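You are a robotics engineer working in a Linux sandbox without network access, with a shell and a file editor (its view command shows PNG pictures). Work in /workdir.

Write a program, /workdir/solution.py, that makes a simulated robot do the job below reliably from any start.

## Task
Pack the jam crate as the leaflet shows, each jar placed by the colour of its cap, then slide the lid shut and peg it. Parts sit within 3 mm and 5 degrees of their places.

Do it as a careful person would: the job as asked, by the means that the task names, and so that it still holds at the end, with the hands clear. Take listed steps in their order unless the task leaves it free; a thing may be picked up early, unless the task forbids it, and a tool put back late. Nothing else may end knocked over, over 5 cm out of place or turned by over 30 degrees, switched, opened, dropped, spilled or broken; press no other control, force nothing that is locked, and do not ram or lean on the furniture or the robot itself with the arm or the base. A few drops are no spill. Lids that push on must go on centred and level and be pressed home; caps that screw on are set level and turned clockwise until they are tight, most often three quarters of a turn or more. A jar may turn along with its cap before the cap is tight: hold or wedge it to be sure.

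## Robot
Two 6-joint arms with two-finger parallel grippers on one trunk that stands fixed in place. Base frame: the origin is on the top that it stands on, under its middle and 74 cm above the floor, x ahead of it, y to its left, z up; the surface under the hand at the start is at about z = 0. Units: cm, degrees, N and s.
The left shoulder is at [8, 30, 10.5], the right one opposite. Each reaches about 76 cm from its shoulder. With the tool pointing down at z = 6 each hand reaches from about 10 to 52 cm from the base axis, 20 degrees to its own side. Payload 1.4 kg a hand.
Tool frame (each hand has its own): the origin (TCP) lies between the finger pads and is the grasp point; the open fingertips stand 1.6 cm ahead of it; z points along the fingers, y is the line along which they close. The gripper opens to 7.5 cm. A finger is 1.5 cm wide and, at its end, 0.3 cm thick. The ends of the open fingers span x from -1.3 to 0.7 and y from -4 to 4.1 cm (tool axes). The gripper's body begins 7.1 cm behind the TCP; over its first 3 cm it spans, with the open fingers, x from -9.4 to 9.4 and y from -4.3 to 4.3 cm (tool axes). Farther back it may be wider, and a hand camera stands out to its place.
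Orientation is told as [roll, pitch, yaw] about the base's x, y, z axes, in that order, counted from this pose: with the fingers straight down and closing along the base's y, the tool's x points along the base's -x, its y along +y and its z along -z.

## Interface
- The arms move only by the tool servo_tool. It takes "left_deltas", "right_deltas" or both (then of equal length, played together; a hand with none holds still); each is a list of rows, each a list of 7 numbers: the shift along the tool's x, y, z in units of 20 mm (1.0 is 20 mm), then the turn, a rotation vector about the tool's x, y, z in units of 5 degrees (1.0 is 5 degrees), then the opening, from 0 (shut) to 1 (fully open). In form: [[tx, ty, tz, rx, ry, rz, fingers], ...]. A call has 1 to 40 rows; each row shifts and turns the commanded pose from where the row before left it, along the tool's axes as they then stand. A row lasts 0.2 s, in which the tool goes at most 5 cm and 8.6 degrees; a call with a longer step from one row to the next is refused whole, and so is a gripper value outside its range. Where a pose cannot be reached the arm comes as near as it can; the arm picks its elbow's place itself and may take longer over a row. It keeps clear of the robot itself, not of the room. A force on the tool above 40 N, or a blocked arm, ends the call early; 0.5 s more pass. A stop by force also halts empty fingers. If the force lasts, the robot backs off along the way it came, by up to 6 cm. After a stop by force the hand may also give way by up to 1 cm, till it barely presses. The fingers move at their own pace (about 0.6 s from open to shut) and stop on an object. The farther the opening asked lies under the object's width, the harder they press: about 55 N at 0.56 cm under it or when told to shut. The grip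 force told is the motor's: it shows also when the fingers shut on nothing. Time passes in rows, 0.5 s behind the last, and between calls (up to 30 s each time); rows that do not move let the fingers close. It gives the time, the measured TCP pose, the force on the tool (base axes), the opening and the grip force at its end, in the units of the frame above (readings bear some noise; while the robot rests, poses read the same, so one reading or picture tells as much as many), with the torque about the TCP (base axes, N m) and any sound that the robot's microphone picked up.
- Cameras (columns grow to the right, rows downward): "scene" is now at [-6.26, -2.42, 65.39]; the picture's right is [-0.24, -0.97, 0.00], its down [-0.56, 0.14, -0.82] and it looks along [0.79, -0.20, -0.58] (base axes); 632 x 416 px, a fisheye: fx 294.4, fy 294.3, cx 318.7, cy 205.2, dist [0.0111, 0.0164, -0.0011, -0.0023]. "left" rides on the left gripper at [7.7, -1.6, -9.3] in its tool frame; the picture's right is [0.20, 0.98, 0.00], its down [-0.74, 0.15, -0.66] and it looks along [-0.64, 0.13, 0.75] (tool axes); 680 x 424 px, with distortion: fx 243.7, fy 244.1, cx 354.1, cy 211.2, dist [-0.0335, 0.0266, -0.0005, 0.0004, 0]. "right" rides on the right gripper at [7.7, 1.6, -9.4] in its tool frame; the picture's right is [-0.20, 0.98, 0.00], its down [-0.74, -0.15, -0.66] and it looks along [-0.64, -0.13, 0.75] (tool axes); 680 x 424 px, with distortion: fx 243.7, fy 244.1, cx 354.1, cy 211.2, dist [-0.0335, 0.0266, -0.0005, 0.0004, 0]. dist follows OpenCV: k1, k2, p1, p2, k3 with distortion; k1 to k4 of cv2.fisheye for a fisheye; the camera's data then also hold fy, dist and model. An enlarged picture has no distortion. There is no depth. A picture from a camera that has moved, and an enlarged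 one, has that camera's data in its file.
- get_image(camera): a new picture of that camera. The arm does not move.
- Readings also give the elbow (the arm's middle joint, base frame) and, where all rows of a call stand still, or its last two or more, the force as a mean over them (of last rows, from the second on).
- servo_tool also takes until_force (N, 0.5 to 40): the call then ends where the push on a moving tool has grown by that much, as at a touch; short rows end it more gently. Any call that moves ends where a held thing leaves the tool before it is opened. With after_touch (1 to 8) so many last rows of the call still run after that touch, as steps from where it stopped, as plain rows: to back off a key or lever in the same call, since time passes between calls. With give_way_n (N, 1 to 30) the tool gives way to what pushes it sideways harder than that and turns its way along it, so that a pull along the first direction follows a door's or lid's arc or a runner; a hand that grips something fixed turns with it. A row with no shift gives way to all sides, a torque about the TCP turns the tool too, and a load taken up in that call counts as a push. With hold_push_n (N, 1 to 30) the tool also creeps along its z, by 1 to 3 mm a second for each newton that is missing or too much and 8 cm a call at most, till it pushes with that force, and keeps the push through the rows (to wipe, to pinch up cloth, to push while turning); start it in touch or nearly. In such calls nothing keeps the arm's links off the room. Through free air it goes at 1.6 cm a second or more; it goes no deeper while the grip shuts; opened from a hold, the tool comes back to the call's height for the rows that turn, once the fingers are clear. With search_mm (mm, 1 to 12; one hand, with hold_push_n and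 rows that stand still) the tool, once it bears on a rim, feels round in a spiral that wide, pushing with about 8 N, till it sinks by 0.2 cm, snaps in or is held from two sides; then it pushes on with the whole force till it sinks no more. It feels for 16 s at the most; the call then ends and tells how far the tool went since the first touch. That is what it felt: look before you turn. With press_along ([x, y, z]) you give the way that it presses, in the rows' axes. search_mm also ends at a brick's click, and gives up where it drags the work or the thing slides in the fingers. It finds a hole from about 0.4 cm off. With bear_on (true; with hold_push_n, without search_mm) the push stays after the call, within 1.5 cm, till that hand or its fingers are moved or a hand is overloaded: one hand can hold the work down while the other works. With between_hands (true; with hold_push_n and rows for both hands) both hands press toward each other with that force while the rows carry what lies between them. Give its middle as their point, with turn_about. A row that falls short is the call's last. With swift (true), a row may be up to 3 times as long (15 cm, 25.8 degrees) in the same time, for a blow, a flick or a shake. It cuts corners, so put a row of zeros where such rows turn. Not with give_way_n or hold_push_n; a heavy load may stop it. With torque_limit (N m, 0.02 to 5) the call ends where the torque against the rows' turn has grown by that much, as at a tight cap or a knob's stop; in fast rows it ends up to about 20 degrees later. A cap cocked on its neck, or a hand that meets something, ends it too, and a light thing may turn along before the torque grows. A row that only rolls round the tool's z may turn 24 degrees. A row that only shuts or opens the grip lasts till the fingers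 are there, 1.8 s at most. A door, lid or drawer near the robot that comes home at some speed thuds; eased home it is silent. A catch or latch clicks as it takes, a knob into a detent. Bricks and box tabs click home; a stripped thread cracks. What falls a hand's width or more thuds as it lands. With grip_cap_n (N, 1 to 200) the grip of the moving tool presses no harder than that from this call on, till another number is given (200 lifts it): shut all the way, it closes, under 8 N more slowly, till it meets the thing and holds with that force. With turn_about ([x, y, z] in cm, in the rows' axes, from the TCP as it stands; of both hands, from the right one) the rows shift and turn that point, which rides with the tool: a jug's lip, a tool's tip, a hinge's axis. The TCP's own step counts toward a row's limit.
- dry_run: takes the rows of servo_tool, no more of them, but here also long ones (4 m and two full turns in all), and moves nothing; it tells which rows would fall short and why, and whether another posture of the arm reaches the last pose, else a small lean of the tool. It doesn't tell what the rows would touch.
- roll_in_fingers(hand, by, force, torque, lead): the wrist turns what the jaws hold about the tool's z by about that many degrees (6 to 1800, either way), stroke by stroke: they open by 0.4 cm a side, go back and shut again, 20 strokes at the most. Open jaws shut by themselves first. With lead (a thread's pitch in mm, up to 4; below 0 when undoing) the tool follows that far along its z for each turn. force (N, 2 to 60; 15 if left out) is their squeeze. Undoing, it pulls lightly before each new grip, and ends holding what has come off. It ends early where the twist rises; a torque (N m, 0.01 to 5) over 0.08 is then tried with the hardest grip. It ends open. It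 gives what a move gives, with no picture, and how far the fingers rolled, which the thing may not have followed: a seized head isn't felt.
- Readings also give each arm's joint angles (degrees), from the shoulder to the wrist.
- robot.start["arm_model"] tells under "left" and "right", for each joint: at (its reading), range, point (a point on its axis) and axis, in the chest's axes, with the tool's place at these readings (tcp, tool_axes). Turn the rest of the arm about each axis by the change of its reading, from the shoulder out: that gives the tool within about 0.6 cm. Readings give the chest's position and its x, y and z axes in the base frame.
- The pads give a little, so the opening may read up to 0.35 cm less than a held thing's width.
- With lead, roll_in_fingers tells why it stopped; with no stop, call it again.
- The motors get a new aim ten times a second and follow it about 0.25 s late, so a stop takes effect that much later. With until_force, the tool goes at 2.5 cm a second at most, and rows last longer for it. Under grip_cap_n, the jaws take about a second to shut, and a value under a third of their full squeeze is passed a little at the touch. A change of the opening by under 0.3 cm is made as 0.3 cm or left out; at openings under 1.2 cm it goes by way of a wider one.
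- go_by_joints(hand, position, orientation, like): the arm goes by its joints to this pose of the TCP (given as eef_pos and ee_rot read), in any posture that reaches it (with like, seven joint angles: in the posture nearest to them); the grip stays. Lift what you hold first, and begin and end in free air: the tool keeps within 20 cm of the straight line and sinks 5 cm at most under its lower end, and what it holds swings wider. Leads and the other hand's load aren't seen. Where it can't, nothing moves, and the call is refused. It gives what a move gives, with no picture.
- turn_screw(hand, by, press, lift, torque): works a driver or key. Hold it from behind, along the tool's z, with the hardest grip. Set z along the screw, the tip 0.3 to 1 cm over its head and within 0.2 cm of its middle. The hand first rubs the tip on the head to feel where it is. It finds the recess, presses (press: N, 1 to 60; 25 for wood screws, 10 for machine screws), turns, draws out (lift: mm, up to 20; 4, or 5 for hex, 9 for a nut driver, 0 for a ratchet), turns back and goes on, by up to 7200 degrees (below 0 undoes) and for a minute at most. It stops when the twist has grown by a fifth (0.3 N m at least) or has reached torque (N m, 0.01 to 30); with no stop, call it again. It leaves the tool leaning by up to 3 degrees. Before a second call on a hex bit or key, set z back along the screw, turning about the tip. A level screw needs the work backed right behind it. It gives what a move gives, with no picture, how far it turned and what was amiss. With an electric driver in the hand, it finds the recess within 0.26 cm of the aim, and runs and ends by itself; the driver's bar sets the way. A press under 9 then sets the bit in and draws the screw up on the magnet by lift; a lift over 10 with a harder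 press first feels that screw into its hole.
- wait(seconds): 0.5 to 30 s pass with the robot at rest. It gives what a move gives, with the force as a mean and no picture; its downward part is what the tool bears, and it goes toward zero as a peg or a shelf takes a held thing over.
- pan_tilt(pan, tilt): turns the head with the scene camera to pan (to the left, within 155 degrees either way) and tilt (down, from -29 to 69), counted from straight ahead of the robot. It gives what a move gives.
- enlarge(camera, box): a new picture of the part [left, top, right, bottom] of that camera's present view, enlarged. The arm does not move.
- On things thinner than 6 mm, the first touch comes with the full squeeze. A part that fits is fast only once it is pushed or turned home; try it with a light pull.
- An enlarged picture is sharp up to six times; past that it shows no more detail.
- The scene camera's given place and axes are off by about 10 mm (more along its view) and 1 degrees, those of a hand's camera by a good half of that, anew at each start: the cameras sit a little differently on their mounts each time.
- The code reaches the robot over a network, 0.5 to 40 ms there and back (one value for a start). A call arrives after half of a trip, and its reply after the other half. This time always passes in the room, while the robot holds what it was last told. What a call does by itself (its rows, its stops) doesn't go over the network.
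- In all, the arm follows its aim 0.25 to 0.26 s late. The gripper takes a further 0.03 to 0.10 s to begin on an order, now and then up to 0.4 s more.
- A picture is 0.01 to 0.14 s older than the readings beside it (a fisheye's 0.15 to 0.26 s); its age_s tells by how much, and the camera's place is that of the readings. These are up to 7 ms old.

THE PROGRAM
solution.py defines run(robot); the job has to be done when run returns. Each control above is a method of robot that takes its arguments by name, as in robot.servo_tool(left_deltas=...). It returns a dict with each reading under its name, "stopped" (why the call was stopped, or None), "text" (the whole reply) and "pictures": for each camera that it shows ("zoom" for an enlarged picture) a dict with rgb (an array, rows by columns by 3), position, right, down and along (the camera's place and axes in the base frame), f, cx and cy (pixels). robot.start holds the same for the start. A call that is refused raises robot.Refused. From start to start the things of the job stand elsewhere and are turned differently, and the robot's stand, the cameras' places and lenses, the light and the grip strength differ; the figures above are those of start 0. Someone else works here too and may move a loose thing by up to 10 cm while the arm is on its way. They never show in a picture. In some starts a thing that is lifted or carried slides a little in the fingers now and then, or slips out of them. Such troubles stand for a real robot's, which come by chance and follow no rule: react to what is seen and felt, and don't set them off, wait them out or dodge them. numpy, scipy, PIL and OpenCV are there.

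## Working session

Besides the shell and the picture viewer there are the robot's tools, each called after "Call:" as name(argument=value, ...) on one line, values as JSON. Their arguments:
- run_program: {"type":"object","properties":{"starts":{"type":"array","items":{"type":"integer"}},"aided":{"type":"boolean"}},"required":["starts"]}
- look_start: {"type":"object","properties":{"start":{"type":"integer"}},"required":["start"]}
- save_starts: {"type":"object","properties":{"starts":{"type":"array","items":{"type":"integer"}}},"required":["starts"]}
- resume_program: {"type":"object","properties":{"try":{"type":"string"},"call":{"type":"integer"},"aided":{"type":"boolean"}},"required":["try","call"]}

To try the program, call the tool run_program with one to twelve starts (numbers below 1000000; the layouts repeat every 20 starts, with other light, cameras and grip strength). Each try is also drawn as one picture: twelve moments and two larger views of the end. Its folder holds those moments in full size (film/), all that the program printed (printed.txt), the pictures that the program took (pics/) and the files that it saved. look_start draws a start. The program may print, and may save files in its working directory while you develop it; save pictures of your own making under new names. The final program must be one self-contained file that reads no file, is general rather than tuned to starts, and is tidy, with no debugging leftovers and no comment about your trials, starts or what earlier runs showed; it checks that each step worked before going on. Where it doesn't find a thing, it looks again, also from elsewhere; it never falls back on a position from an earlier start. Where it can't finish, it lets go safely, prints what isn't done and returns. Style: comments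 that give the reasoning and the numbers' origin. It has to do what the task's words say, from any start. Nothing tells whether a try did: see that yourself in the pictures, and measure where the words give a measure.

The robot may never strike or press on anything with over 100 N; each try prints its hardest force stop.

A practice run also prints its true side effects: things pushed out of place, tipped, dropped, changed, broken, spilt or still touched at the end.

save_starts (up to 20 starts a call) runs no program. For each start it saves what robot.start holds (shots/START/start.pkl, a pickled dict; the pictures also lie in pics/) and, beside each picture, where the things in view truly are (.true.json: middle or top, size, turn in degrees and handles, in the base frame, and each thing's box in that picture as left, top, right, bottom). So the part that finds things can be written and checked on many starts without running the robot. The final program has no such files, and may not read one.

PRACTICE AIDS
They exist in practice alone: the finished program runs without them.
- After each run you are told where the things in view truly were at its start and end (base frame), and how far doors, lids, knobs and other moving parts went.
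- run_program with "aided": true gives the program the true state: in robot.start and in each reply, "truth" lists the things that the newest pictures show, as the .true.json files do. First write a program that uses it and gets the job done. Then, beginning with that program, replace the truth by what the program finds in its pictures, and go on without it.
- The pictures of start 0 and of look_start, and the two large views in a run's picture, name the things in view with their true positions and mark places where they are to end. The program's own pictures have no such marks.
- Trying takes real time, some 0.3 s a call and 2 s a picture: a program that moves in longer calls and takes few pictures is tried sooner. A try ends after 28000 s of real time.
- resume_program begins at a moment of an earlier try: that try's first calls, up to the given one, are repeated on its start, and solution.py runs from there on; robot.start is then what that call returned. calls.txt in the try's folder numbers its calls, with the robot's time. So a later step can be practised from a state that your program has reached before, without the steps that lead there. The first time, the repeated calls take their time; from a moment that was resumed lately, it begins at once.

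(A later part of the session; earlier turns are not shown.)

```bash
cd /workdir && cat src/a_geom.py src/b_vision.py src/c_kin.py
```

```text
import cv2
import numpy as np
from scipy.spatial.transform import Rotation

# ---------------------------------------------------------------- poses
# A pose is a 4 x 4 matrix; lengths are in cm and angles in degrees throughout.


def pose(position=(0, 0, 0), rotation=None):
    T = np.eye(4)
    T[:3, 3] = position
    if rotation is not None:
        T[:3, :3] = rotation
    return T


def turn(vector):
    """The rotation matrix of a rotation vector."""
    return cv2.Rodrigues(np.radians(np.asarray(vector, float)))[0]


def turn_of(rotation):
    return np.degrees(Rotation.from_matrix(rotation[:3, :3]).as_rotvec())


def nudge(six):
    """The pose of a shift (first three numbers) and a rotation vector (last three)."""
    return pose(six[:3], turn(six[3:6]))


def six_of(T):
    return np.r_[T[:3, 3], turn_of(T)]


def flat(x, y, z=0.0, yaw=0.0):
    return pose((x, y, z), turn((0, 0, yaw)))


def inverse(T):
    return pose(-T[:3, :3].T @ T[:3, 3], T[:3, :3].T)


def carry(T, points):
    return np.asarray(points, float) @ T[:3, :3].T + T[:3, 3]


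def yaw_of(T):
    return float(np.degrees(np.arctan2(T[1, 0], T[0, 0])))


def wrap(angle, period=360.0):
    return (angle + period / 2) % period - period / 2


def length(vector):
    return float(np.linalg.norm(vector))


# ---------------------------------------------------------------- pictures and edge fitting


class Picture:
    """One picture with its lens and the camera's pose as the robot tells it."""

    def __init__(self, data):
        self.rgb = np.ascontiguousarray(data["rgb"][:, :, :3])
        axes = np.array([data["right"], data["down"], data["along"]], float).T
        self.told = pose(data["position"], Rotation.from_matrix(axes).as_matrix())
        self.focus = np.array([data["f"], data.get("fy", data["f"])], float)
        self.centre = np.array([data["cx"], data["cy"]], float)
        self.fisheye = data.get("model") == "fisheye"
        self.dist = np.r_[np.array(data.get("dist", []), float), np.zeros(5)][:5]
        self.size = np.array(self.rgb.shape[1::-1])
        # Logarithms make an edge in the shade count as much as one in the light.
        self.tone = np.log(cv2.GaussianBlur(self.rgb.astype(np.float32), (0, 0), 0.7) + 20.0)
        self.hidden = np.zeros(self.rgb.shape[:2], np.uint8)

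    def pixels(self, points):
        """Where points, given in the camera's axes, show."""
        z = np.maximum(points[..., 2], 1e-3)
        x, y = points[..., 0] / z, points[..., 1] / z
        r2 = x * x + y * y
        k = self.dist
        if self.fisheye:
            r = np.sqrt(r2) + 1e-9
            a = np.arctan(r)
            gain = a * (1 + k[0] * a**2 + k[1] * a**4 + k[2] * a**6 + k[3] * a**8) / r
            bent = np.stack([x * gain, y * gain], -1)
        else:
            near = np.minimum(r2, 4.0)
            gain = 1 + k[0] * near + k[1] * near**2 + k[4] * near**3
            bent = np.stack([x * gain + 2 * k[2] * x * y + k[3] * (r2 + 2 * x * x),
                             y * gain + 2 * k[3] * x * y + k[2] * (r2 + 2 * y * y)], -1)
        return bent * self.focus + self.centre

    def rays(self, pixels):
        lens = np.array([[self.focus[0], 0, self.centre[0]], [0, self.focus[1], self.centre[1]], [0, 0, 1]])
        pixels = np.asarray(pixels, float).reshape(-1, 1, 2)
        if self.fisheye:
            plain = cv2.fisheye.undistortPoints(pixels, lens, self.dist[:4])
        else:
            plain = cv2.undistortPoints(pixels, lens, self.dist)
        return np.c_[plain.reshape(-1, 2), np.ones(len(pixels))]

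    def shows(self, pixels, margin=3):
        inside = np.all((pixels > margin) & (pixels < self.size - 1 - margin), axis=-1)
        at = np.clip(np.nan_to_num(pixels), 0, self.size - 1).astype(int)
        return inside & (self.hidden[at[..., 1], at[..., 0]] == 0)

    def sample(self, pixels, layer=None):
        layer = self.tone if layer is None else layer
        grid = pixels.astype(np.float32).reshape(pixels.shape[0], -1, 2)
        values = cv2.remap(layer, grid, None, cv2.INTER_LINEAR, borderMode=cv2.BORDER_REPLICATE)
        return values.reshape(pixels.shape[:-1] + layer.shape[2:])


def blocked(eye, points, boxes):
    """Which points lie behind one of the boxes (rows of low and high corner) as seen from eye."""
    if len(boxes) == 0:
        return np.zeros(len(points), bool)
    boxes = np.asarray(boxes, float)
    way = (points - eye)[:, None, :]
    way = np.where(np.abs(way) < 1e-9, 1e-9, way)
    low, high = (boxes[:, 0] + 0.02 - eye) / way, (boxes[:, 1] - 0.02 - eye) / way
    enter, leave = np.minimum(low, high).max(-1), np.maximum(low, high).min(-1)
    return ((enter < leave) & (enter < 1) & (leave > 0)).any(1)


class Shape:
    """A rigid thing as straight edges, plus the boxes that hide edges behind them."""

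    def __init__(self, edges, boxes=()):
        self.edges = np.array(edges, float).reshape(-1, 2, 3)
        self.boxes = np.array(boxes, float).reshape(-1, 2, 3)

    def samples(self, picture, T, spacing, screens=()):
        """Points about spacing px apart on the edges that show, with their directions and edge numbers.

        screens are other things that may stand in front, as (shape, pose in the camera) pairs.
        """
        eye = inverse(T)[:3, 3]
        span = self.edges[:, 1] - self.edges[:, 0]
        size = np.linalg.norm(span, axis=1)
        counts = np.maximum(2, (size / 0.04).astype(int))
        number = np.repeat(np.arange(len(size)), counts)
        share = np.concatenate([(np.arange(n) + 0.5) / n for n in counts])
        points = self.edges[number, 0] + span[number] * share[:, None]
        seen = carry(T, points)
        pixels = picture.pixels(seen)
        step = np.linalg.norm(np.diff(pixels, axis=0, prepend=pixels[:1]), axis=1)
        step[np.diff(number, prepend=-1) != 0] = 0
        cell = np.cumsum(np.minimum(step, spacing)) // spacing
        keep = (np.diff(cell, prepend=0) > 0) & (seen[:, 2] > 1.5) & picture.shows(pixels)
        points, number, seen = points[keep], number[keep], seen[keep]
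        keep = ~blocked(eye, points, self.boxes)
        for shape, S in screens:
            back = inverse(S)
            keep &= ~blocked(back[:3, 3], carry(back, seen), shape.boxes)
        return points[keep], (span / size[:, None])[number[keep]], number[keep]


def outline(picture, T, points, directions):
    """The pixels of edge points and the edges' unit normals there."""
    pixels = picture.pixels(carry(T, points))
    along = picture.pixels(carry(T, points + 0.02 * directions)) - pixels
    along /= np.linalg.norm(along, axis=-1, keepdims=True) + 1e-9
    return pixels, np.stack([-along[..., 1], along[..., 0]], -1)


def crossings(picture, pixels, normals, reach):
    """The edges met within reach px along each normal: their offsets and strengths (0 where none)."""
    steps = np.arange(-np.ceil(reach) - 2, np.ceil(reach) + 2.1, 0.5)
    along = np.stack([normals[:, 1], -normals[:, 0]], -1)
    line = pixels[:, None] + steps[None, :, None] * normals[:, None]
    # Five lines side by side average out the grain and weaken edges that run another way.
    profile = sum(picture.sample(line + side * along[:, None]) for side in (-3, -1.5, 0, 1.5, 3)) / 5
    slope = np.sqrt(((profile[:, 2:] - profile[:, :-2]) ** 2).mean(-1))
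    before, here, after = slope[:, :-2], slope[:, 1:-1], slope[:, 2:]
    peak = (here > before) & (here >= after) & (here > FAINT_EDGE) & picture.shows(line[:, 2:-2], 1)
    offsets = steps[2:-2] + 0.25 * (before - after) / np.minimum(before - 2 * here + after, -1e-9) * peak
    return offsets, here * peak


FAINT_EDGE = 0.012  # change of log brightness per px: about twice the cameras' grain after averaging
CLEAR_EDGE = 0.05


class Sight:
    """One shape in one picture; place(x) gives its pose in the camera for the unknowns x."""

    def __init__(self, picture, shape, place, screens=None, spacing=5.0):
        self.picture, self.shape, self.place, self.spacing = picture, shape, place, spacing
        self.screens = screens or (lambda x: ())

    def samples(self, x, spacing=None):
        return self.shape.samples(self.picture, self.place(x), spacing or self.spacing, self.screens(x))


def refine(sights, x, spread, reaches=(8, 5, 3, 2), mean=None):
    """Pull the shapes' edges onto the pictures' edges. spread is the covariance of x about mean.

    Returns x, its covariance, and for each sight the share of its edge points that found an edge
    and how many there were.
    """
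    x = np.array(x, float)
    mean = np.zeros(len(x)) if mean is None else mean
    prior = np.linalg.inv(spread)
    stiffness, support = prior, []
    for reach in reaches:
        found, support = [], []
        for sight in sights:
            points, directions, number = sight.samples(x)
            if len(points) == 0:
                support.append((0.0, 0))
                continue
            pixels, normals = outline(sight.picture, sight.place(x), points, directions)
            slopes = np.stack([((sight.picture.pixels(carry(sight.place(x + 1e-3 * e), points)) - pixels)
                                * normals).sum(1) / 1e-3 for e in np.eye(len(x))], 1)
            offsets, strengths = crossings(sight.picture, pixels, normals, reach)
            # The points of one edge share its error (bevel, shadow), so long edges are weighted down.
            weight = 1 / np.sqrt(1 + np.bincount(number)[number] / 4)
            found.append((slopes, offsets, np.minimum(strengths / CLEAR_EDGE, 1.5), weight))
            support.append(len(found) - 1)
        move = np.zeros(len(x))
        hits = []
        for width in (0.6 * reach, 0.45 * reach, 0.35 * reach, 0.35 * reach):
            stiffness, pull, hits = prior.copy(), prior @ (mean - x), []
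            for slopes, offsets, strengths, weight in found:
                off = offsets - (slopes @ move)[:, None]
                liking = strengths * np.exp(-0.5 * (off / width) ** 2)
                best = liking.argmax(1)
                rows = np.arange(len(best))
                trust = weight * np.minimum(liking[rows, best], 1) / max(0.5, 0.5 * width) ** 2
                stiffness += slopes.T @ (slopes * trust[:, None])
                pull += slopes.T @ (trust * offsets[rows, best])
                hits.append((float(np.minimum(2 * liking[rows, best], 1).mean()), len(best)))
            move = np.linalg.solve(stiffness, pull)
        x += move
        support = [s if isinstance(s, tuple) else hits[s] for s in support]
    return x, np.linalg.inv(stiffness), support


def nearness(picture, width):
    """For each of 12 edge directions, a map that is 1 on such edges and fades over width px."""
    if not hasattr(picture, "distances"):
        dx = cv2.Sobel(picture.tone, cv2.CV_32F, 1, 0, scale=1 / 8)
        dy = cv2.Sobel(picture.tone, cv2.CV_32F, 0, 1, scale=1 / 8)
        strongest = (dx * dx + dy * dy).argmax(-1)[..., None]
        dx, dy = (cv2.GaussianBlur(np.take_along_axis(d, strongest, -1)[..., 0], (0, 0), 0.7) for d in (dx, dy))
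        lines = cv2.Canny((dx * 2000).astype(np.int16), (dy * 2000).astype(np.int16),
                          2000 * 1.3 * FAINT_EDGE, 2000 * 2.5 * FAINT_EDGE, L2gradient=True) > 0
        lines &= picture.hidden == 0
        angle = np.degrees(np.arctan2(dy, dx))
        picture.distances = np.stack([
            cv2.distanceTransform((~(lines & (np.abs(wrap(angle - 15 * k, 180)) < 14))).astype(np.uint8),
                                  cv2.DIST_L2, 3) for k in range(12)])
    return 1 / (1 + (picture.distances / width) ** 2)


def search(sight, spread, tries=3000, keep=6, mean=None, seed=0):
    """Find a shape whose place is known only roughly: sift random guesses, then refine the best few."""
    random = np.random.default_rng(seed)
    mean = np.zeros(len(spread)) if mean is None else mean
    root = np.linalg.cholesky(spread)
    picture = sight.picture
    points, directions, _ = sight.samples(mean, 6)
    if len(points) < 8:
        return mean, spread, (0.0, 0)
    thin = slice(None, None, 1 + len(points) // 130)
    points, directions = points[thin], directions[thin]
    # The pose is linear enough in the unknowns to shift the points by their slopes.
    middle = carry(sight.place(mean), points)
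    slopes = np.stack([(carry(sight.place(mean + 1e-2 * e), points) - middle) / 1e-2 for e in root.T])
    _, normals = outline(picture, sight.place(mean), points, directions)
    way = np.round(np.degrees(np.arctan2(normals[:, 1], normals[:, 0])) / 15).astype(int) % 12
    base = picture.pixels(middle)
    wobble = np.sqrt(sum((((picture.pixels(middle + 0.1 * s) - base) * normals).sum(1) / 0.1) ** 2 for s in slopes))
    wobble = max(float(np.median(wobble)), 2.0)

    def scores(guesses, width):
        pixels = picture.pixels(middle + np.tensordot(guesses, slopes, 1))
        at = np.clip(pixels + 0.5, 0, picture.size - 1).astype(int)
        near = np.where(picture.shows(pixels), 1 / (1 + (picture.distances[way, at[..., 1], at[..., 0]] / width) ** 2), 0.3)
        return near.mean(1) - 0.002 * (guesses**2).sum(1)

    nearness(picture, 1)
    guesses = 1.2 * random.standard_normal((tries, len(mean)))
    width = max(wobble / 3, 2.0)
    guesses = guesses[np.argsort(-scores(guesses, width))[:60]]
    for stride in (0.5, 0.4, 0.3, 0.22, 0.16, 0.12, 0.09, 0.06, 0.04):
        width = max(0.6 * stride * wobble, 1.5)
        offspring = guesses[:, None] + stride * random.standard_normal((len(guesses), 40, len(mean))) * \
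            random.uniform(0.2, 1, (len(guesses), 40, 1))
        offspring[:, 0] = guesses
        marks = scores(offspring.reshape(-1, len(mean)), width).reshape(len(guesses), -1)
        guesses = offspring[np.arange(len(guesses)), marks.argmax(1)]
        guesses = guesses[np.argsort(-marks.max(1))[:max(keep, int(0.78 * len(guesses)))]]
    results = []
    for guess in guesses[:keep]:
        x, covariance, (support,) = refine([sight], mean + root @ guess, spread, (7, 5, 3, 2), mean)
        oddness = (x - mean) @ np.linalg.solve(spread, x - mean)
        results.append((support[0] * min(1, support[1] / (0.7 * len(points) * thin.step)) - 0.002 * oddness,
                        x, covariance, support))
    return max(results, key=lambda result: result[0])[1:]


# ---------------------------------------------------------------- arm geometry

DOWN = np.diag([-1.0, 1.0, -1.0])  # the tool's axes when it points straight down


def tool_pose(position, heading=0.0, lean=0.0):
    """The tool pointing down, turned by heading, its fingers swung forward (away from its camera) by lean."""
    return pose(position, turn((0, 0, heading)) @ turn((0, -lean, 0)) @ DOWN)


class Chain:
    """One arm's joints, from robot.start["arm_model"]."""

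    def __init__(self, start, side):
        model = start["arm_model"][side]
        self.real = [i for i, axis in enumerate(model["axis"]) if length(axis) > 0.5]
        chest = pose(start["chest position"], np.array(start["chest axes"], float).T)
        self.rest = np.array(model["at"], float)[self.real]
        self.limits = np.array(model["range"], float)[self.real]
        self.points = carry(chest, np.array(model["point"])[self.real])
        axes = np.array(model["axis"], float)[self.real] @ chest[:3, :3].T
        self.axes = axes / np.linalg.norm(axes, axis=1, keepdims=True)
        self.tool = chest @ pose(model["tcp"], Rotation.from_matrix(np.array(model["tool_axes"]).T).as_matrix())
        self.foot = self.points[0, :2]

    def forward(self, angles):
        """The tool's pose, and each joint's axis and a point on it."""
        T, axes, points = np.eye(4), [], []
        for axis, point, change in zip(self.axes, self.points, angles - self.rest):
            axes.append(T[:3, :3] @ axis)
            points.append(carry(T, point))
            rotation = turn(axis * change)
            T = T @ pose(point - rotation @ point, rotation)
        return T @ self.tool, np.array(axes), np.array(points)

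    def solve(self, T, guess=None):
        """Joint angles for a pose, or None. A turn of one degree counts like 0.3 cm."""
        angles = (self.rest if guess is None else guess).copy()
        for _ in range(80):
            now, axes, points = self.forward(angles)
            miss = np.r_[T[:3, 3] - now[:3, 3], 0.3 * turn_of(T @ inverse(now))]
            if length(miss) < 1e-3:
                return angles
            slopes = np.vstack([np.radians(np.cross(axes, now[:3, 3] - points).T), 0.3 * axes.T])
            step = np.linalg.solve(slopes.T @ slopes + 1e-5 * np.eye(6), slopes.T @ miss)
            angles += step * min(1, 20 / np.abs(step).max())
        return None

    def room(self, T, guess=None):
        """Degrees left to the nearest joint limit at this pose; below 0 where it is out of reach."""
        angles = self.solve(T, guess)
        if angles is None:
            return -90.0
        angles[-1] = wrap(angles[-1])
        return float(np.minimum(angles - self.limits[:, 0], self.limits[:, 1] - angles).min())

    def bearing(self, point):
        """The direction from the arm's foot to a point."""
        return float(np.degrees(np.arctan2(point[1] - self.foot[1], point[0] - self.foot[0])))
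```

```bash
cd /workdir && cat dev.py mont.py geo1.py exp_base.py && cat solution.py | head -150
```

```text
import json, cv2, numpy as np, glob
np.set_printoptions(precision=2,suppress=True,linewidth=200)
def source(upto='z'):
    return ''.join(open(f).read() for f in sorted(glob.glob('/workdir/src/*.py')) if f.split('/')[-1][0]<=upto)
def loadpic(path):
    c=json.load(open(path[:-4]+'.json')); c['rgb']=cv2.imread(path)[:,:,::-1].copy(); return c
def pic(run,n,cam='*'):
    return loadpic(sorted(glob.glob(f'/workdir/runs/{run}*/pics/{n:03d}_{cam}.png'))[0])
import sys,cv2,numpy as np,glob
def mont(files,cols,out='m.png',scale=1.0):
    ims=[cv2.imread(f) if isinstance(f,str) else f for f in files]
    ims=[cv2.resize(i,None,fx=scale,fy=scale,interpolation=cv2.INTER_AREA) for i in ims]
    h=max(i.shape[0] for i in ims); w=max(i.shape[1] for i in ims)
    ims=[cv2.copyMakeBorder(i,0,h-i.shape[0],0,w-i.shape[1],cv2.BORDER_CONSTANT) for i in ims]
    for i,f in zip(ims,files):
        if isinstance(f,str): cv2.putText(i,f.split('/')[-1][:-4],(3,14),0,.5,(255,255,0),1)
    while len(ims)%cols: ims.append(ims[0]*0)
    cv2.imwrite(out,np.vstack([np.hstack(ims[k:k+cols]) for k in range(0,len(ims),cols)]))
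if __name__=='__main__':
    d=glob.glob('runs/'+sys.argv[1]+'*')[0]
    mont([sorted(glob.glob(f'{d}/pics/{int(n):03d}_*.png'))[0] for n in sys.argv[4:]],int(sys.argv[2]),scale=float(sys.argv[3]))
from dev import *
exec(source('c'))
from mont import mont
def crate(d):
    L,W,H,wi,xa,xb,ze,zf,zl=[d[k] for k in 'L W H wi xa xb ze zf zl'.split()]
    E=[]
    for s in (1,-1):
        E+=[((-L,s*W,H),(L,s*W,H)),((xa,s*wi,H),(L,s*wi,H)),((-L,s*W,0),(L,s*W,0)),((L,s*W,0),(L,s*W,H)),((-L,s*W,0),(-L,s*W,H)),
            ((xa,s*wi,zf),(xb,s*wi,zf)),((xa,s*wi,zf),(xa,s*wi,ze)),((xb,s*wi,zf),(xb,s*wi,ze)),((L,s*wi,H),(L,s*W,H)),((xa,s*wi,zl),(L,s*wi,zl)),((xa,s*wi,ze),(xb,s*wi,ze))]
    E+=[((-L,-W,H),(-L,W,H)),((xa,-wi,H),(xa,wi,H)),((L,-wi,ze),(L,wi,ze)),((xb,-wi,ze),(xb,wi,ze)),((L,-W,0),(L,W,0)),((-L,-W,0),(-L,W,0)),((xa,-wi,zf),(xa,wi,zf)),((xb,-wi,zf),(xb,wi,zf))]
    B=[((-L,-W,0),(L,W,zf)),((-L,wi,0),(L,W,H)),((-L,-W,0),(L,-wi,H)),((-L,-W,0),(xa,W,H)),((xb,-W,0),(L,W,ze))]
    return np.array(E,float),np.array(B,float)
D=dict(L=10.5,W=7.05,H=9,wi=6.05,xa=-9.3,xb=8.9,ze=8.0,zf=.6,zl=8.5)
def pts(E,n=30):
    t=(np.arange(n)+.5)/n
    return (E[:,None,0]*(1-t)[None,:,None]+E[:,None,1]*t[None,:,None]).reshape(-1,3)
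def draw(p,T,E,B,scale=1):
    im=cv2.resize(p.rgb[:,:,::-1].copy(),None,fx=scale,fy=scale,interpolation=cv2.INTER_CUBIC); P=pts(E,40); v=~blocked(inverse(T)[:3,3],P,B); X=carry(T,P[v]); X=X[X[:,2]>1]
    for u in (p.pixels(X)+.5)*scale-.5:
        if abs(u).max()<5000: cv2.circle(im,(int(round(u[0])),int(round(u[1]))),1 if scale>1 else 0,(255,0,0),-1)
    return im
if __name__=='__main__':
    C=flat(27.9,1.6,0,176); E,B=crate(D); out=[]
    for n in (12,16,22,26):
        p=Picture(pic('004',n)); out.append(draw(p,inverse(p.told)@C,E,B))
    mont(out,2)
import numpy as np, cv2, pickle
from scipy.spatial.transform import Rotation as Rot
R0=np.diag([-1.,1,-1])
def ori(roll=0,pitch=0,yaw=0): return Rot.from_euler('xyz',[roll,pitch,yaw],degrees=True).as_matrix()@R0
def rpy(R): return Rot.from_matrix(R@R0).as_euler('xyz',degrees=True)
np.set_printoptions(precision=2,suppress=True,linewidth=200)
class Arm:
    def __init__(s,robot,side):
        s.robot=robot; s.side=side; s.r=robot.start
        s.p,s.R=s.meas(); s.g=1.0
    def meas(s): return np.array(s.r[s.side+'_eef_pos'],float),ori(*s.r[s.side+'_ee_rot'])
    def rows(s,p,R,g,step=2.5,rstep=6,hold=0):
        p=np.array(p,float)
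        rv=Rot.from_matrix(s.R.T@R).as_rotvec()
        n=max(1,int(np.ceil(max(np.linalg.norm(p-s.p)/step,np.degrees(np.linalg.norm(rv))/rstep))))
        out=[]; Rc=s.R.copy(); d=(p-s.p)/n; dR=Rot.from_rotvec(rv/n).as_matrix()
        for i in range(n):
            out.append([*(Rc.T@d/2),*(np.degrees(rv/n)/5),g]); Rc=Rc@dR
        out+=[[0,0,0,0,0,0,g]]*hold
        return [[float(x) for x in r] for r in out]
    def go(s,p,R=None,g=None,step=2.5,rstep=6,hold=0,quiet=False,**kw):
        R=s.R if R is None else R; g=s.g if g is None else g
        rows=s.rows(p,R,g,step,rstep,hold)
        for k in range(0,len(rows),40):
            s.r=s.robot.servo_tool(**{s.side+'_deltas':rows[k:k+40]},**kw)
        s.p=np.array(p,float); s.R=R; s.g=g
        m,M=s.meas()
        if not quiet: print(s.side,'t',s.r['time'],'cmd',s.p,rpy(R),'err',m-s.p,np.degrees(Rot.from_matrix(M@R.T).as_rotvec()),'F',s.r[s.side+'_force'],s.r['stopped'],list(s.r.get('pictures',{})))
        return s.r
import numpy as np, cv2, pickle
from scipy.spatial.transform import Rotation as Rot
R0=np.diag([-1.,1,-1])
def ori(roll=0,pitch=0,yaw=0): return Rot.from_euler('xyz',[roll,pitch,yaw],degrees=True).as_matrix()@R0
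def rpy(R): return Rot.from_matrix(R@R0).as_euler('xyz',degrees=True)
np.set_printoptions(precision=2,suppress=True,linewidth=200)
class Arm:
    def __init__(s,robot,side):
        s.robot=robot; s.side=side; s.r=robot.start
        s.p,s.R=s.meas(); s.g=1.0
    def meas(s): return np.array(s.r[s.side+'_eef_pos'],float),ori(*s.r[s.side+'_ee_rot'])
    def rows(s,p,R,g,step=2.5,rstep=6,hold=0):
        p=np.array(p,float)
        rv=Rot.from_matrix(s.R.T@R).as_rotvec()
        n=max(1,int(np.ceil(max(np.linalg.norm(p-s.p)/step,np.degrees(np.linalg.norm(rv))/rstep))))
        out=[]; Rc=s.R.copy(); d=(p-s.p)/n; dR=Rot.from_rotvec(rv/n).as_matrix()
        for i in range(n):
            out.append([*(Rc.T@d/2),*(np.degrees(rv/n)/5),g]); Rc=Rc@dR
        out+=[[0,0,0,0,0,0,g]]*hold
        return [[float(x) for x in r] for r in out]
    def go(s,p,R=None,g=None,step=2.5,rstep=6,hold=0,quiet=False,**kw):
        R=s.R if R is None else R; g=s.g if g is None else g
        rows=s.rows(p,R,g,step,rstep,hold)
        for k in range(0,len(rows),40):
            s.r=s.robot.servo_tool(**{s.side+'_deltas':rows[k:k+40]},**kw)
        s.p=np.array(p,float); s.R=R; s.g=g
        m,M=s.meas()
        if not quiet: print(s.side,'t',s.r['time'],'cmd',s.p,rpy(R),'err',m-s.p,np.degrees(Rot.from_matrix(M@R.T).as_rotvec()),'F',s.r[s.side+'_force'],s.r['stopped'],list(s.r.get('pictures',{})))
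        return s.r
LOG=[]
def shot(robot,cam):
    r=robot.get_image(camera=cam); LOG.append(r); return r
def zoom(robot,cam,u,v,half):
    u=np.clip(u,half*1.6,680-half*1.6); v=np.clip(v,half,424-half)
    LOG.append(robot.enlarge(camera=cam,box=[int(u-half*1.6),int(v-half),int(u+half*1.6),int(v+half)]))
def run(robot):
    a=Arm(robot,'right'); b=Arm(robot,'left')
    a.go([33,-28,16],ori(pitch=-10),quiet=True); b.go([33,30,16],ori(pitch=-10),quiet=True)
    b.go([22,20,16],ori(pitch=-10),quiet=True)
    a.go([18,-14,14],ori(pitch=-0,yaw=20),quiet=True)
    for g in (1,.5,0):
        a.go(a.p,g=g,hold=4); print(a.r['right_finger_gap']); shot(robot,'right'); zoom(robot,'right',354,240,100)
    a.go([19,-6,17],ori(pitch=-40,yaw=90),g=1)
    b.go([19,12,14],ori(pitch=0,yaw=-90),g=0.65,hold=3)
    r=shot(robot,'right');  zoom(robot,'right',354,190,90); print(b.r['left_finger_gap'])
    b.go([19,12,14],ori(pitch=0,yaw=0),g=0.65,hold=3)
    r=shot(robot,'right');  zoom(robot,'right',354,190,90)
    b.go([19,12,14],ori(pitch=0,yaw=35),g=0.65,hold=3)
    r=shot(robot,'right');  zoom(robot,'right',354,190,90)
    pickle.dump([robot.start]+LOG,open('log.pkl','wb'))
```

View /workdir/start0/pics/000_scene.png

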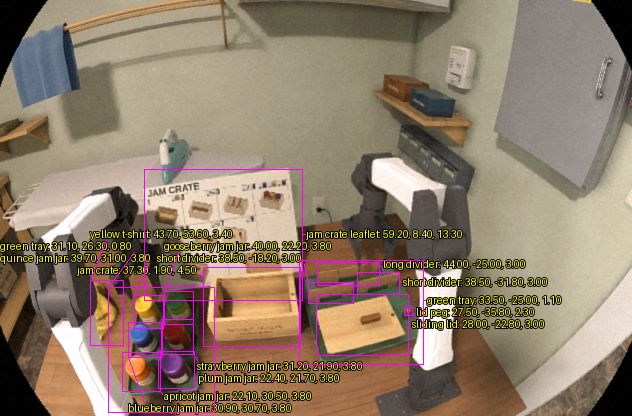

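```bash
cd /workdir && cat truth.txt | head -50; ls runs/005_start3/pics | wc -l; ls runs; cat shots/0/pics/000_scene.true.json | head -c 2500
```

```text
--- 0 [-6.26, -2.42, 65.39]
   apricot jam jar [22.1, 30.5, 3.8] [5.4, 5.4, 6.8] -67.0 0 [0.4, 7.2]
   blueberry jam jar [30.9, 30.7, 3.8] [5.4, 5.4, 6.8] -53.0 0 [0.4, 7.2]
   gooseberry jam jar [40.0, 22.2, 3.8] [5.4, 5.4, 6.8] -81.0 0 [0.4, 7.2]
   green tray [33.5, -25.0, 1.1] [28.0, 27.0, 2.2] -90.0 0 [0.0, 2.2]
   green tray [31.1, 26.3, 0.8] [18.0, 27.0, 1.6] -88.0 0 [0.0, 1.6]
   jam crate [37.3, 1.9, 4.5] [21.0, 14.1, 9.0] -94.0 0 [0.0, 9.0]
   jam crate leaflet [59.2, 8.4, 13.3] [42.0, 19.3, 26.5] -88.0 0 [0.0, 26.5]
   lid peg [27.5, -35.8, 2.3] [1.6, 1.6, 3.7] -90.0 0 [0.4, 4.1]
   long divider [44.0, -25.0, 3.0] [18.0, 0.3, 5.2] -90.0 0 [0.4, 5.6]
   plum jam jar [22.4, 21.7, 3.8] [5.4, 5.4, 6.8] -95.0 0 [0.4, 7.2]
   quince jam jar [39.7, 31.0, 3.8] [5.4, 5.4, 6.8] -109.0 0 [0.4, 7.2]
   short divider [38.5, -18.2, 3.0] [11.9, 0.3, 5.2] -90.0 0 [0.4, 5.6]
   short divider [38.5, -31.8, 3.0] [11.9, 0.3, 5.2] -90.0 0 [0.4, 5.6]
   sliding lid [28.0, -22.8, 3.0] [19.5, 12.8, 2.3] -90.0 0 [1.8, 4.1]
   strawberry jam jar [31.2, 21.9, 3.8] [5.4, 5.4, 6.8] -123.0 0 [0.4, 7.2]
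   yellow t-shirt [43.7, 53.6, 3.4] None None None None
--- 1 [-8.87, 2.99, 61.85]
   apricot jam jar [24.2, 30.4, 3.8] [5.4, 5.4, 6.8] -69.0 0 [0.4, 7.2]
   blueberry jam jar [33.0, 30.4, 3.8] [5.4, 5.4, 6.8] -55.0 0 [0.4, 7.2]
   gooseberry jam jar [41.8, 21.6, 3.8] [5.4, 5.4, 6.8] -83.0 0 [0.4, 7.2]
   green tray [33.0, 26.0, 0.8] [18.0, 27.0, 1.6] -90.0 0 [0.0, 1.6]
   green tray [33.5, -25.0, 1.1] [28.0, 27.0, 2.2] -90.0 0 [0.0, 2.2]
   jam crate [33.5, 5.1, 4.5] [21.0, 14.1, 9.0] -164.0 0 [0.0, 9.0]
   jam crate leaflet [59.8, 8.6, 13.3] [42.0, 19.3, 26.5] -89.0 0 [0.0, 26.5]
   lid peg [27.5, -35.8, 2.3] [1.6, 1.6, 3.7] -90.0 0 [0.4, 4.1]
   long divider [44.0, -25.0, 3.0] [18.0, 0.3, 5.2] -90.0 0 [0.4, 5.6]
   plum jam jar [24.2, 21.6, 3.8] [5.4, 5.4, 6.8] -97.0 0 [0.4, 7.2]
   quince jam jar [41.8, 30.4, 3.8] [5.4, 5.4, 6.8] -111.0 0 [0.4, 7.2]
   short divider [38.5, -18.2, 3.0] [11.9, 0.3, 5.2] -90.0 0 [0.4, 5.6]
   short divider [38.5, -31.8, 3.0] [11.9, 0.3, 5.2] -90.0 0 [0.4, 5.6]
   sliding lid [28.0, -22.8, 3.0] [19.5, 12.8, 2.3] -90.0 0 [1.8, 4.1]
   strawberry jam jar [33.0, 21.6, 3.8] [5.4, 5.4, 6.8] -125.0 0 [0.4, 7.2]
   yellow t-shirt [43.7, 53.6, 3.4] None None None None
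--- 2 [-6.01, 1.8, 65.71]
   apricot jam jar [24.2, 30.4, 3.8] [5.4, 5.4, 6.8] -69.0 0 [0.4, 7.2]
   blueberry jam jar [33.0, 30.4, 3.8] [5.4, 5.4, 6.8] -55.0 0 [0.4, 7.2]
   gooseberry jam jar [41.8, 21.6, 3.8] [5.4, 5.4, 6.8] -83.0 0 [0.4, 7.2]
   green tray [33.0, 26.0, 0.8] [18.0, 27.0, 1.6] -90.0 0 [0.0, 1.6]
   green tray [33.5, -25.0, 1.1] [28.0, 27.0, 2.2] -90.0 0 [0.0, 2.2]
   jam crate [34.4, 4.2, 4.5] [21.0, 14.1, 9.0] -179.0 0 [0.0, 9.0]
   jam crate leaflet [59.0, 4.8, 13.3] [42.0, 19.3, 26.5] -90.0 0 [0.0, 26.5]
   lid peg [27.5, -35.8, 2.3] [1.6, 1.6, 3.7] -90.0 0 [0.4, 4.1]
   long divider [44.0, -25.0, 3.0] [18.0, 0.3, 5.2] -90.0 0 [0.4, 5.6]
   plum jam jar [24.2, 21.6, 3.8] [5.4, 5.4, 6.8] -97.0 0 [0.4, 7.2]
   quince jam jar [41.8, 30.4, 3.8] [5.4, 5.4, 6.8] -111.0 0 [0.4, 7.2]
   short divider [38.5, -18.2, 3.0] [11.9, 0.3, 5.2] -90.0 0 [0.4, 5.6]
   short divider [38.5, -31.8, 3.0] [11.9, 0.3, 5.2] -90.0 0 [0.4, 5.6]
   sliding lid [28.0, -22.8, 3.0] [19.5, 12.8, 2.3] -90.0 0 [1.8, 4.1]
   strawberry jam jar [33.0, 21.6, 3.8] [5.4, 5.4, 6.8] -125.0 0 [0.4, 7.2]
80
002_start0
003_start0
004_start3
005_start19
005_start3
006_start0
{"time_s": 0.0, "things": [{"name": "jam crate", "centre": [37.3, 1.9, 4.5], "size": [21.0, 14.1, 9.0], "yaw": -94.0, "tilt": 0, "foot_top_z": [0.0, 9.0], "box": [203, 267, 300, 346]}, {"name": "long divider", "centre": [44.0, -25.0, 3.0], "size": [18.0, 0.3, 5.2], "yaw": -90.0, "tilt": 0, "foot_top_z": [0.4, 5.6], "box": [317, 262, 379, 285]}, {"name": "short divider", "centre": [38.5, -18.2, 3.0], "size": [11.9, 0.3, 5.2], "yaw": -90.0, "tilt": 0, "foot_top_z": [0.4, 5.6], "box": [308, 282, 353, 303]}, {"name": "short divider", "centre": [38.5, -31.8, 3.0], "size": [11.9, 0.3, 5.2], "yaw": -90.0, "tilt": 0, "foot_top_z":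 [0.4, 5.6], "box": [357, 272, 399, 294]}, {"name": "strawberry jam jar", "centre": [31.2, 21.9, 3.8], "size": [5.4, 5.4, 6.8], "yaw": -123.0, "tilt": 0, "foot_top_z": [0.4, 7.2], "box": [162, 319, 193, 354]}, {"name": "quince jam jar", "centre": [39.7, 31.0, 3.8], "size": [5.4, 5.4, 6.8], "yaw": -109.0, "tilt": 0, "foot_top_z": [0.4, 7.2], "box": [134, 295, 163, 328]}, {"name": "plum jam jar", "centre": [22.4, 21.7, 3.8], "size": [5.4, 5.4, 6.8], "yaw": -95.0, "tilt": 0, "foot_top_z": [0.4, 7.2], "box": [158, 351, 194, 388]}, {"name": "gooseberry jam jar", "centre": [40.0, 22.2, 3.8], "size": [5.4, 5.4, 6.8], "yaw": -81.0, "tilt": 0, "foot_top_z": [0.4, 7.2], "box": [164, 291, 193, 324]}, {"name": "apricot jam jar", "centre": [22.1, 30.5, 3.8], "size": [5.4, 5.4, 6.8], "yaw": -67.0, "tilt": 0, "foot_top_z": [0.4, 7.2], "box": [122, 352, 160, 391]}, {"name": "blueberry jam jar", "centre": [30.9, 30.7, 3.8], "size": [5.4, 5.4, 6.8], "yaw": -53.0, "tilt": 0, "foot_top_z": [0.4, 7.2], "box": [128, 322, 161, 357]}, {"name": "sliding lid", "centre": [28.0, -22.8, 3.0], "size": [19.5, 12.8, 2.3], "yaw": -90.0, "tilt": 0, "foot_top_z": [1.8, 4.1], "box": [316, 294, 408, 355]}, {"name": "lid peg", "centre": [27.5, -35.8, 2.3], "size": [1.6, 1.6, 3.7], "yaw": -90.0, "tilt": 0, "foot_top_z": [0.4, 4.1], "box": [404, 307, 412, 315]}, {"name": "green tray", "centre": [33.5, -25.0, 1.1], "size": [28.0, 27.0, 2.2], "yaw": -90.0, "tilt": 0, "foot_top_z": [0.0, 2.2], "box": [299, 260, 423, 364]}, {"name": "green tray", "centre": [31.1, 26.3, 0.8], "size": [18.0, 27.0, 1.6], "yaw": -88.0, "tilt": 0, "foot_top_z": [0.0, 1.6], "box": [108, 287, 214, 412]}, {"name": "yellow t-shirt", "centre": [43.7, 53.6, 3.4], "corners": [[33.4, 46.1, 0.6], [41.7, 42.9, 1.3], [54.6, 52.6, 0.9], [46.1, 63.8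, 0.2]], "top_z": 12.0, "own_corners": [[43.7, 46.7, 0.2], [43.7, 52
```

```bash
cd /workdir && ls runs/005_start3/pics | grep png | tr '\n' ' '; echo; ls runs/005_start19/pics | grep png | tr '\n' ' '; cat geo10.py | head -70; cat geo3.py | head -30
```

```text
000_left.png 000_right.png 000_scene.png 008_right.png 009_zoom.png 012_right.png 013_zoom.png 014_zoom.png 016_right.png 018_right.png 021_right.png 023_right.png 025_right.png 028_right.png 030_right.png 032_right.png 035_right.png 037_right.png 040_right.png 043_right.png 044_zoom.png 045_zoom.png 048_right.png 049_zoom.png 051_right.png 052_zoom.png 057_left.png 059_left.png 062_left.png 064_left.png 066_left.png 069_left.png 071_left.png 074_left.png 076_left.png 079_left.png 082_left.png 083_zoom.png 087_left.png 088_scene.png 
000_left.png 000_right.png 000_scene.png 008_right.png 009_zoom.png 012_right.png 013_zoom.png 014_zoom.png 016_right.png 018_right.png 021_right.png 023_right.png 025_right.png 028_right.png 030_right.png 032_right.png 035_right.png 037_right.png 040_right.png 043_right.png 044_zoom.png 045_zoom.png 048_right.png 049_zoom.png 051_right.png 052_zoom.png 057_left.png 059_left.png 062_left.png 064_left.png 066_left.png 069_left.png 071_left.png 074_left.png 076_left.png 079_left.png 082_left.png 083_zoom.png 087_left.png 088_scene.png from geo3 import *
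def loop(P): return list(zip(P,P[1:]+P[:1]))
def box(a,b):
    (x0,y0,z0),(x1,y1,z1)=a,b; r=lambda z:[(x0,y0,z),(x1,y0,z),(x1,y1,z),(x0,y1,z)]
    return loop(r(z0))+loop(r(z1))+list(zip(r(z0),r(z1)))
def ring(x,y,z,r,n=16): return loop([(x+r*np.cos(a),y+r*np.sin(a),z) for a in np.arange(n)*2*np.pi/n])
def lid(d):
    L,W,c,t=9.75,d['W'],d['c'],d['t']
    o=lambda z:[(L,W,z),(-L+d['c2'],W,z),(-L,W-c,z),(-L,c-W,z),(-L+d['c2'],-W,z),(L,-W,z)]
    h=((d['h0'],-d['hw'],t),(d['h1'],d['hw'],d['hz']))
    return np.array(loop(o(t))+loop(o(0))+box(*h)+ring(d['px'],0,t,d['pr']),float),np.array([h,((-L,-W,0),(L,W,t))],float)
LD=dict(W=6.4,c=.6,c2=.6,t=.5,h0=2.2,h1=6.2,hw=.6,hz=2.3,px=9.05,pr=.42)
if __name__=='__main__':
    C=flat(28.4,-22.8,1.8,-94); groups=[]; E,B=lid(LD)
    for run,ns in (('004',(5,6,7,8)),('005_start3',(43,44,45)),('005_start3',(40,))):
        ps=[Picture(pic(run,n)) for n in ns]
        for i,p in enumerate(ps): hide(p,i>0)
        place=lambda x: inverse(ps[0].told@nudge(x))@C
        x,cov,sup=search(Sight(ps[0],Shape(E,B),place),np.diag([.7]*3+[1.5]*3)**2,mean=np.array([-.1,.3,1.5,4,-2.5,1])); print(x,sup)
        if sup[0]>.55: groups.append([ps,place(x)])
    LD=dimfit(groups,lid,LD,list(LD),(8,6,4,3,2,2))
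    out=[draw(p,inverse(p.told)@ps[0].told@T,*lid(LD)) for ps,T in groups for p in ps[1:2]]
    ps,T=groups[0]; p=ps[3]; out.append(rect(p,inverse(p.told)@ps[0].told@T,(10.5,0,3),(1,0,0),(0,0,-1),5,5,80,.5))
    p=ps[1]; out.append(rect(p,inverse(p.told)@ps[0].told@T,(-10.5,4.5,.5),(1,0,0),(0,1,0),3,2.5,160,.5))
    mont(out,2); pickle.dump([T for ps,T in groups],open('g.pkl','wb'))
from dimfit import *
import pickle,sys
D.update(H=8.97,wi=6.06,xa=-9.1,xb=9.1,ze=7.8,zf=.6,zl=8.4); E,B=crate(D); S=Shape(E,B)
def rect(p,T,o,ex,ey,w,h,res=50,grid=1.0):
    u,v=np.meshgrid(np.arange(0,w,1/res),np.arange(0,h,1/res)); P=np.array(o)+u[...,None]*np.array(ex)+v[...,None]*np.array(ey)
    im=cv2.remap(p.rgb[:,:,::-1].copy(),p.pixels(carry(T,P)).astype(np.float32),None,cv2.INTER_CUBIC)
    for a in np.arange(0,w,grid):
        for b in np.arange(0,h,grid): cv2.drawMarker(im,(int(round(a*res)),int(round(b*res))),(255,0,0),cv2.MARKER_CROSS,5)
    return im
if __name__=='__main__':
  res={}
  for run,C in (('005_start3',flat(27.9,1.6,0,176)),('005_start19',flat(28.3,2.0,0,177))):
    log=pickle.load(open(f'runs/{run}/log.pkl','rb')); res[run]=[]
    for i,r in enumerate(log[1:-1],1):
        cam=list(r['pictures'])[0]
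        if cam=='zoom': continue
        ch=Chain(log[0],cam); mount=inverse(ch.tool)@Picture(log[0]['pictures'][cam]).told; tool=Picture(r['pictures'][cam]).told@inverse(mount); q=ch.solve(tool)
        if abs(tool[1,3])>12: continue
        p=Picture(r['pictures'][cam]); hide(p)
        place=lambda x: inverse(p.told@nudge(x))@C
        x,cov,sup=max((search(Sight(p,S,place),np.diag([1.2]*3+[3.]*3)**2,seed=s) for s in range(3)),key=lambda t:t[2][0])
        print(run,i,cam,q.round(),x,round(sup[0],2),sup[1])
        res[run].append((i,cam,place(x),cov,sup,q,tool,mount))
  pickle.dump(res,open('fits.pkl','wb'))
```

```bash
cd /workdir && python3 mont.py 005_start3 6 0.4 $(seq 1 38)
```

```text
Traceback (most recent call last):
  File "/workdir/mont.py", line 13, in <module>
    mont([sorted(glob.glob(f'{d}/pics/{int(n):03d}_*.png'))[0] for n in sys.argv[4:]],int(sys.argv[2]),scale=float(sys.argv[3]))
          ~~~~~~~~~~~~~~~~~~~~~~~~~~~~~~~~~~~~~~~~~~~~~~~~~^^^
IndexError: list index out of range
```

View /workdir/m.png

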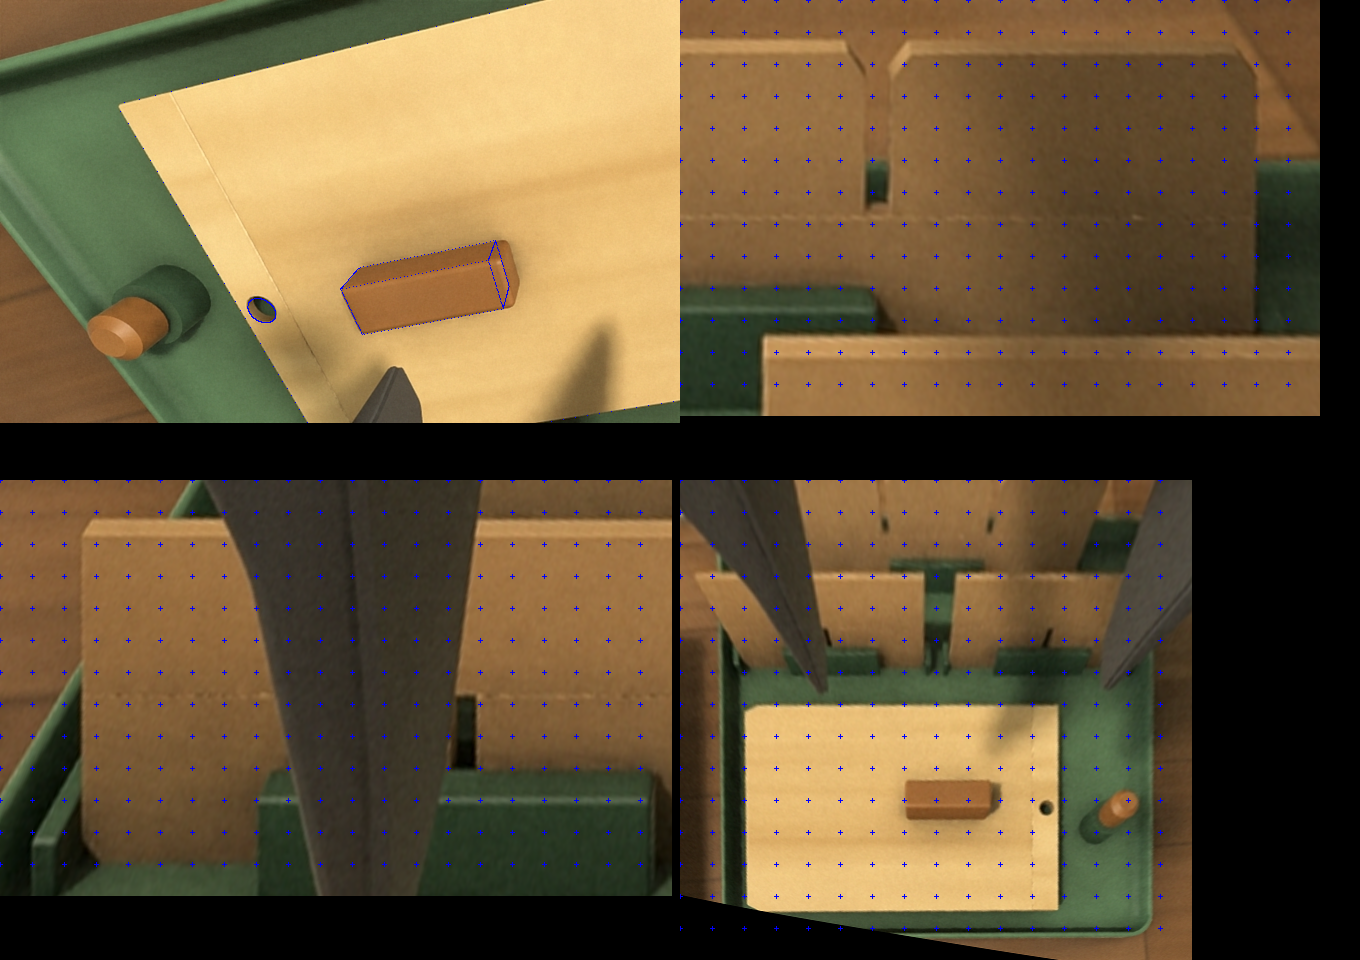

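```bash
cd /workdir && python3 mont.py 005_start3 6 0.4 8 9 12 13 14 16 18 21 23 25 28 30 32 35 37 40 43 44 45 48 49 51 52 57 59 62 64 66 69 71 74 76 79 82 83 87 88
```

```text
(no output)
```

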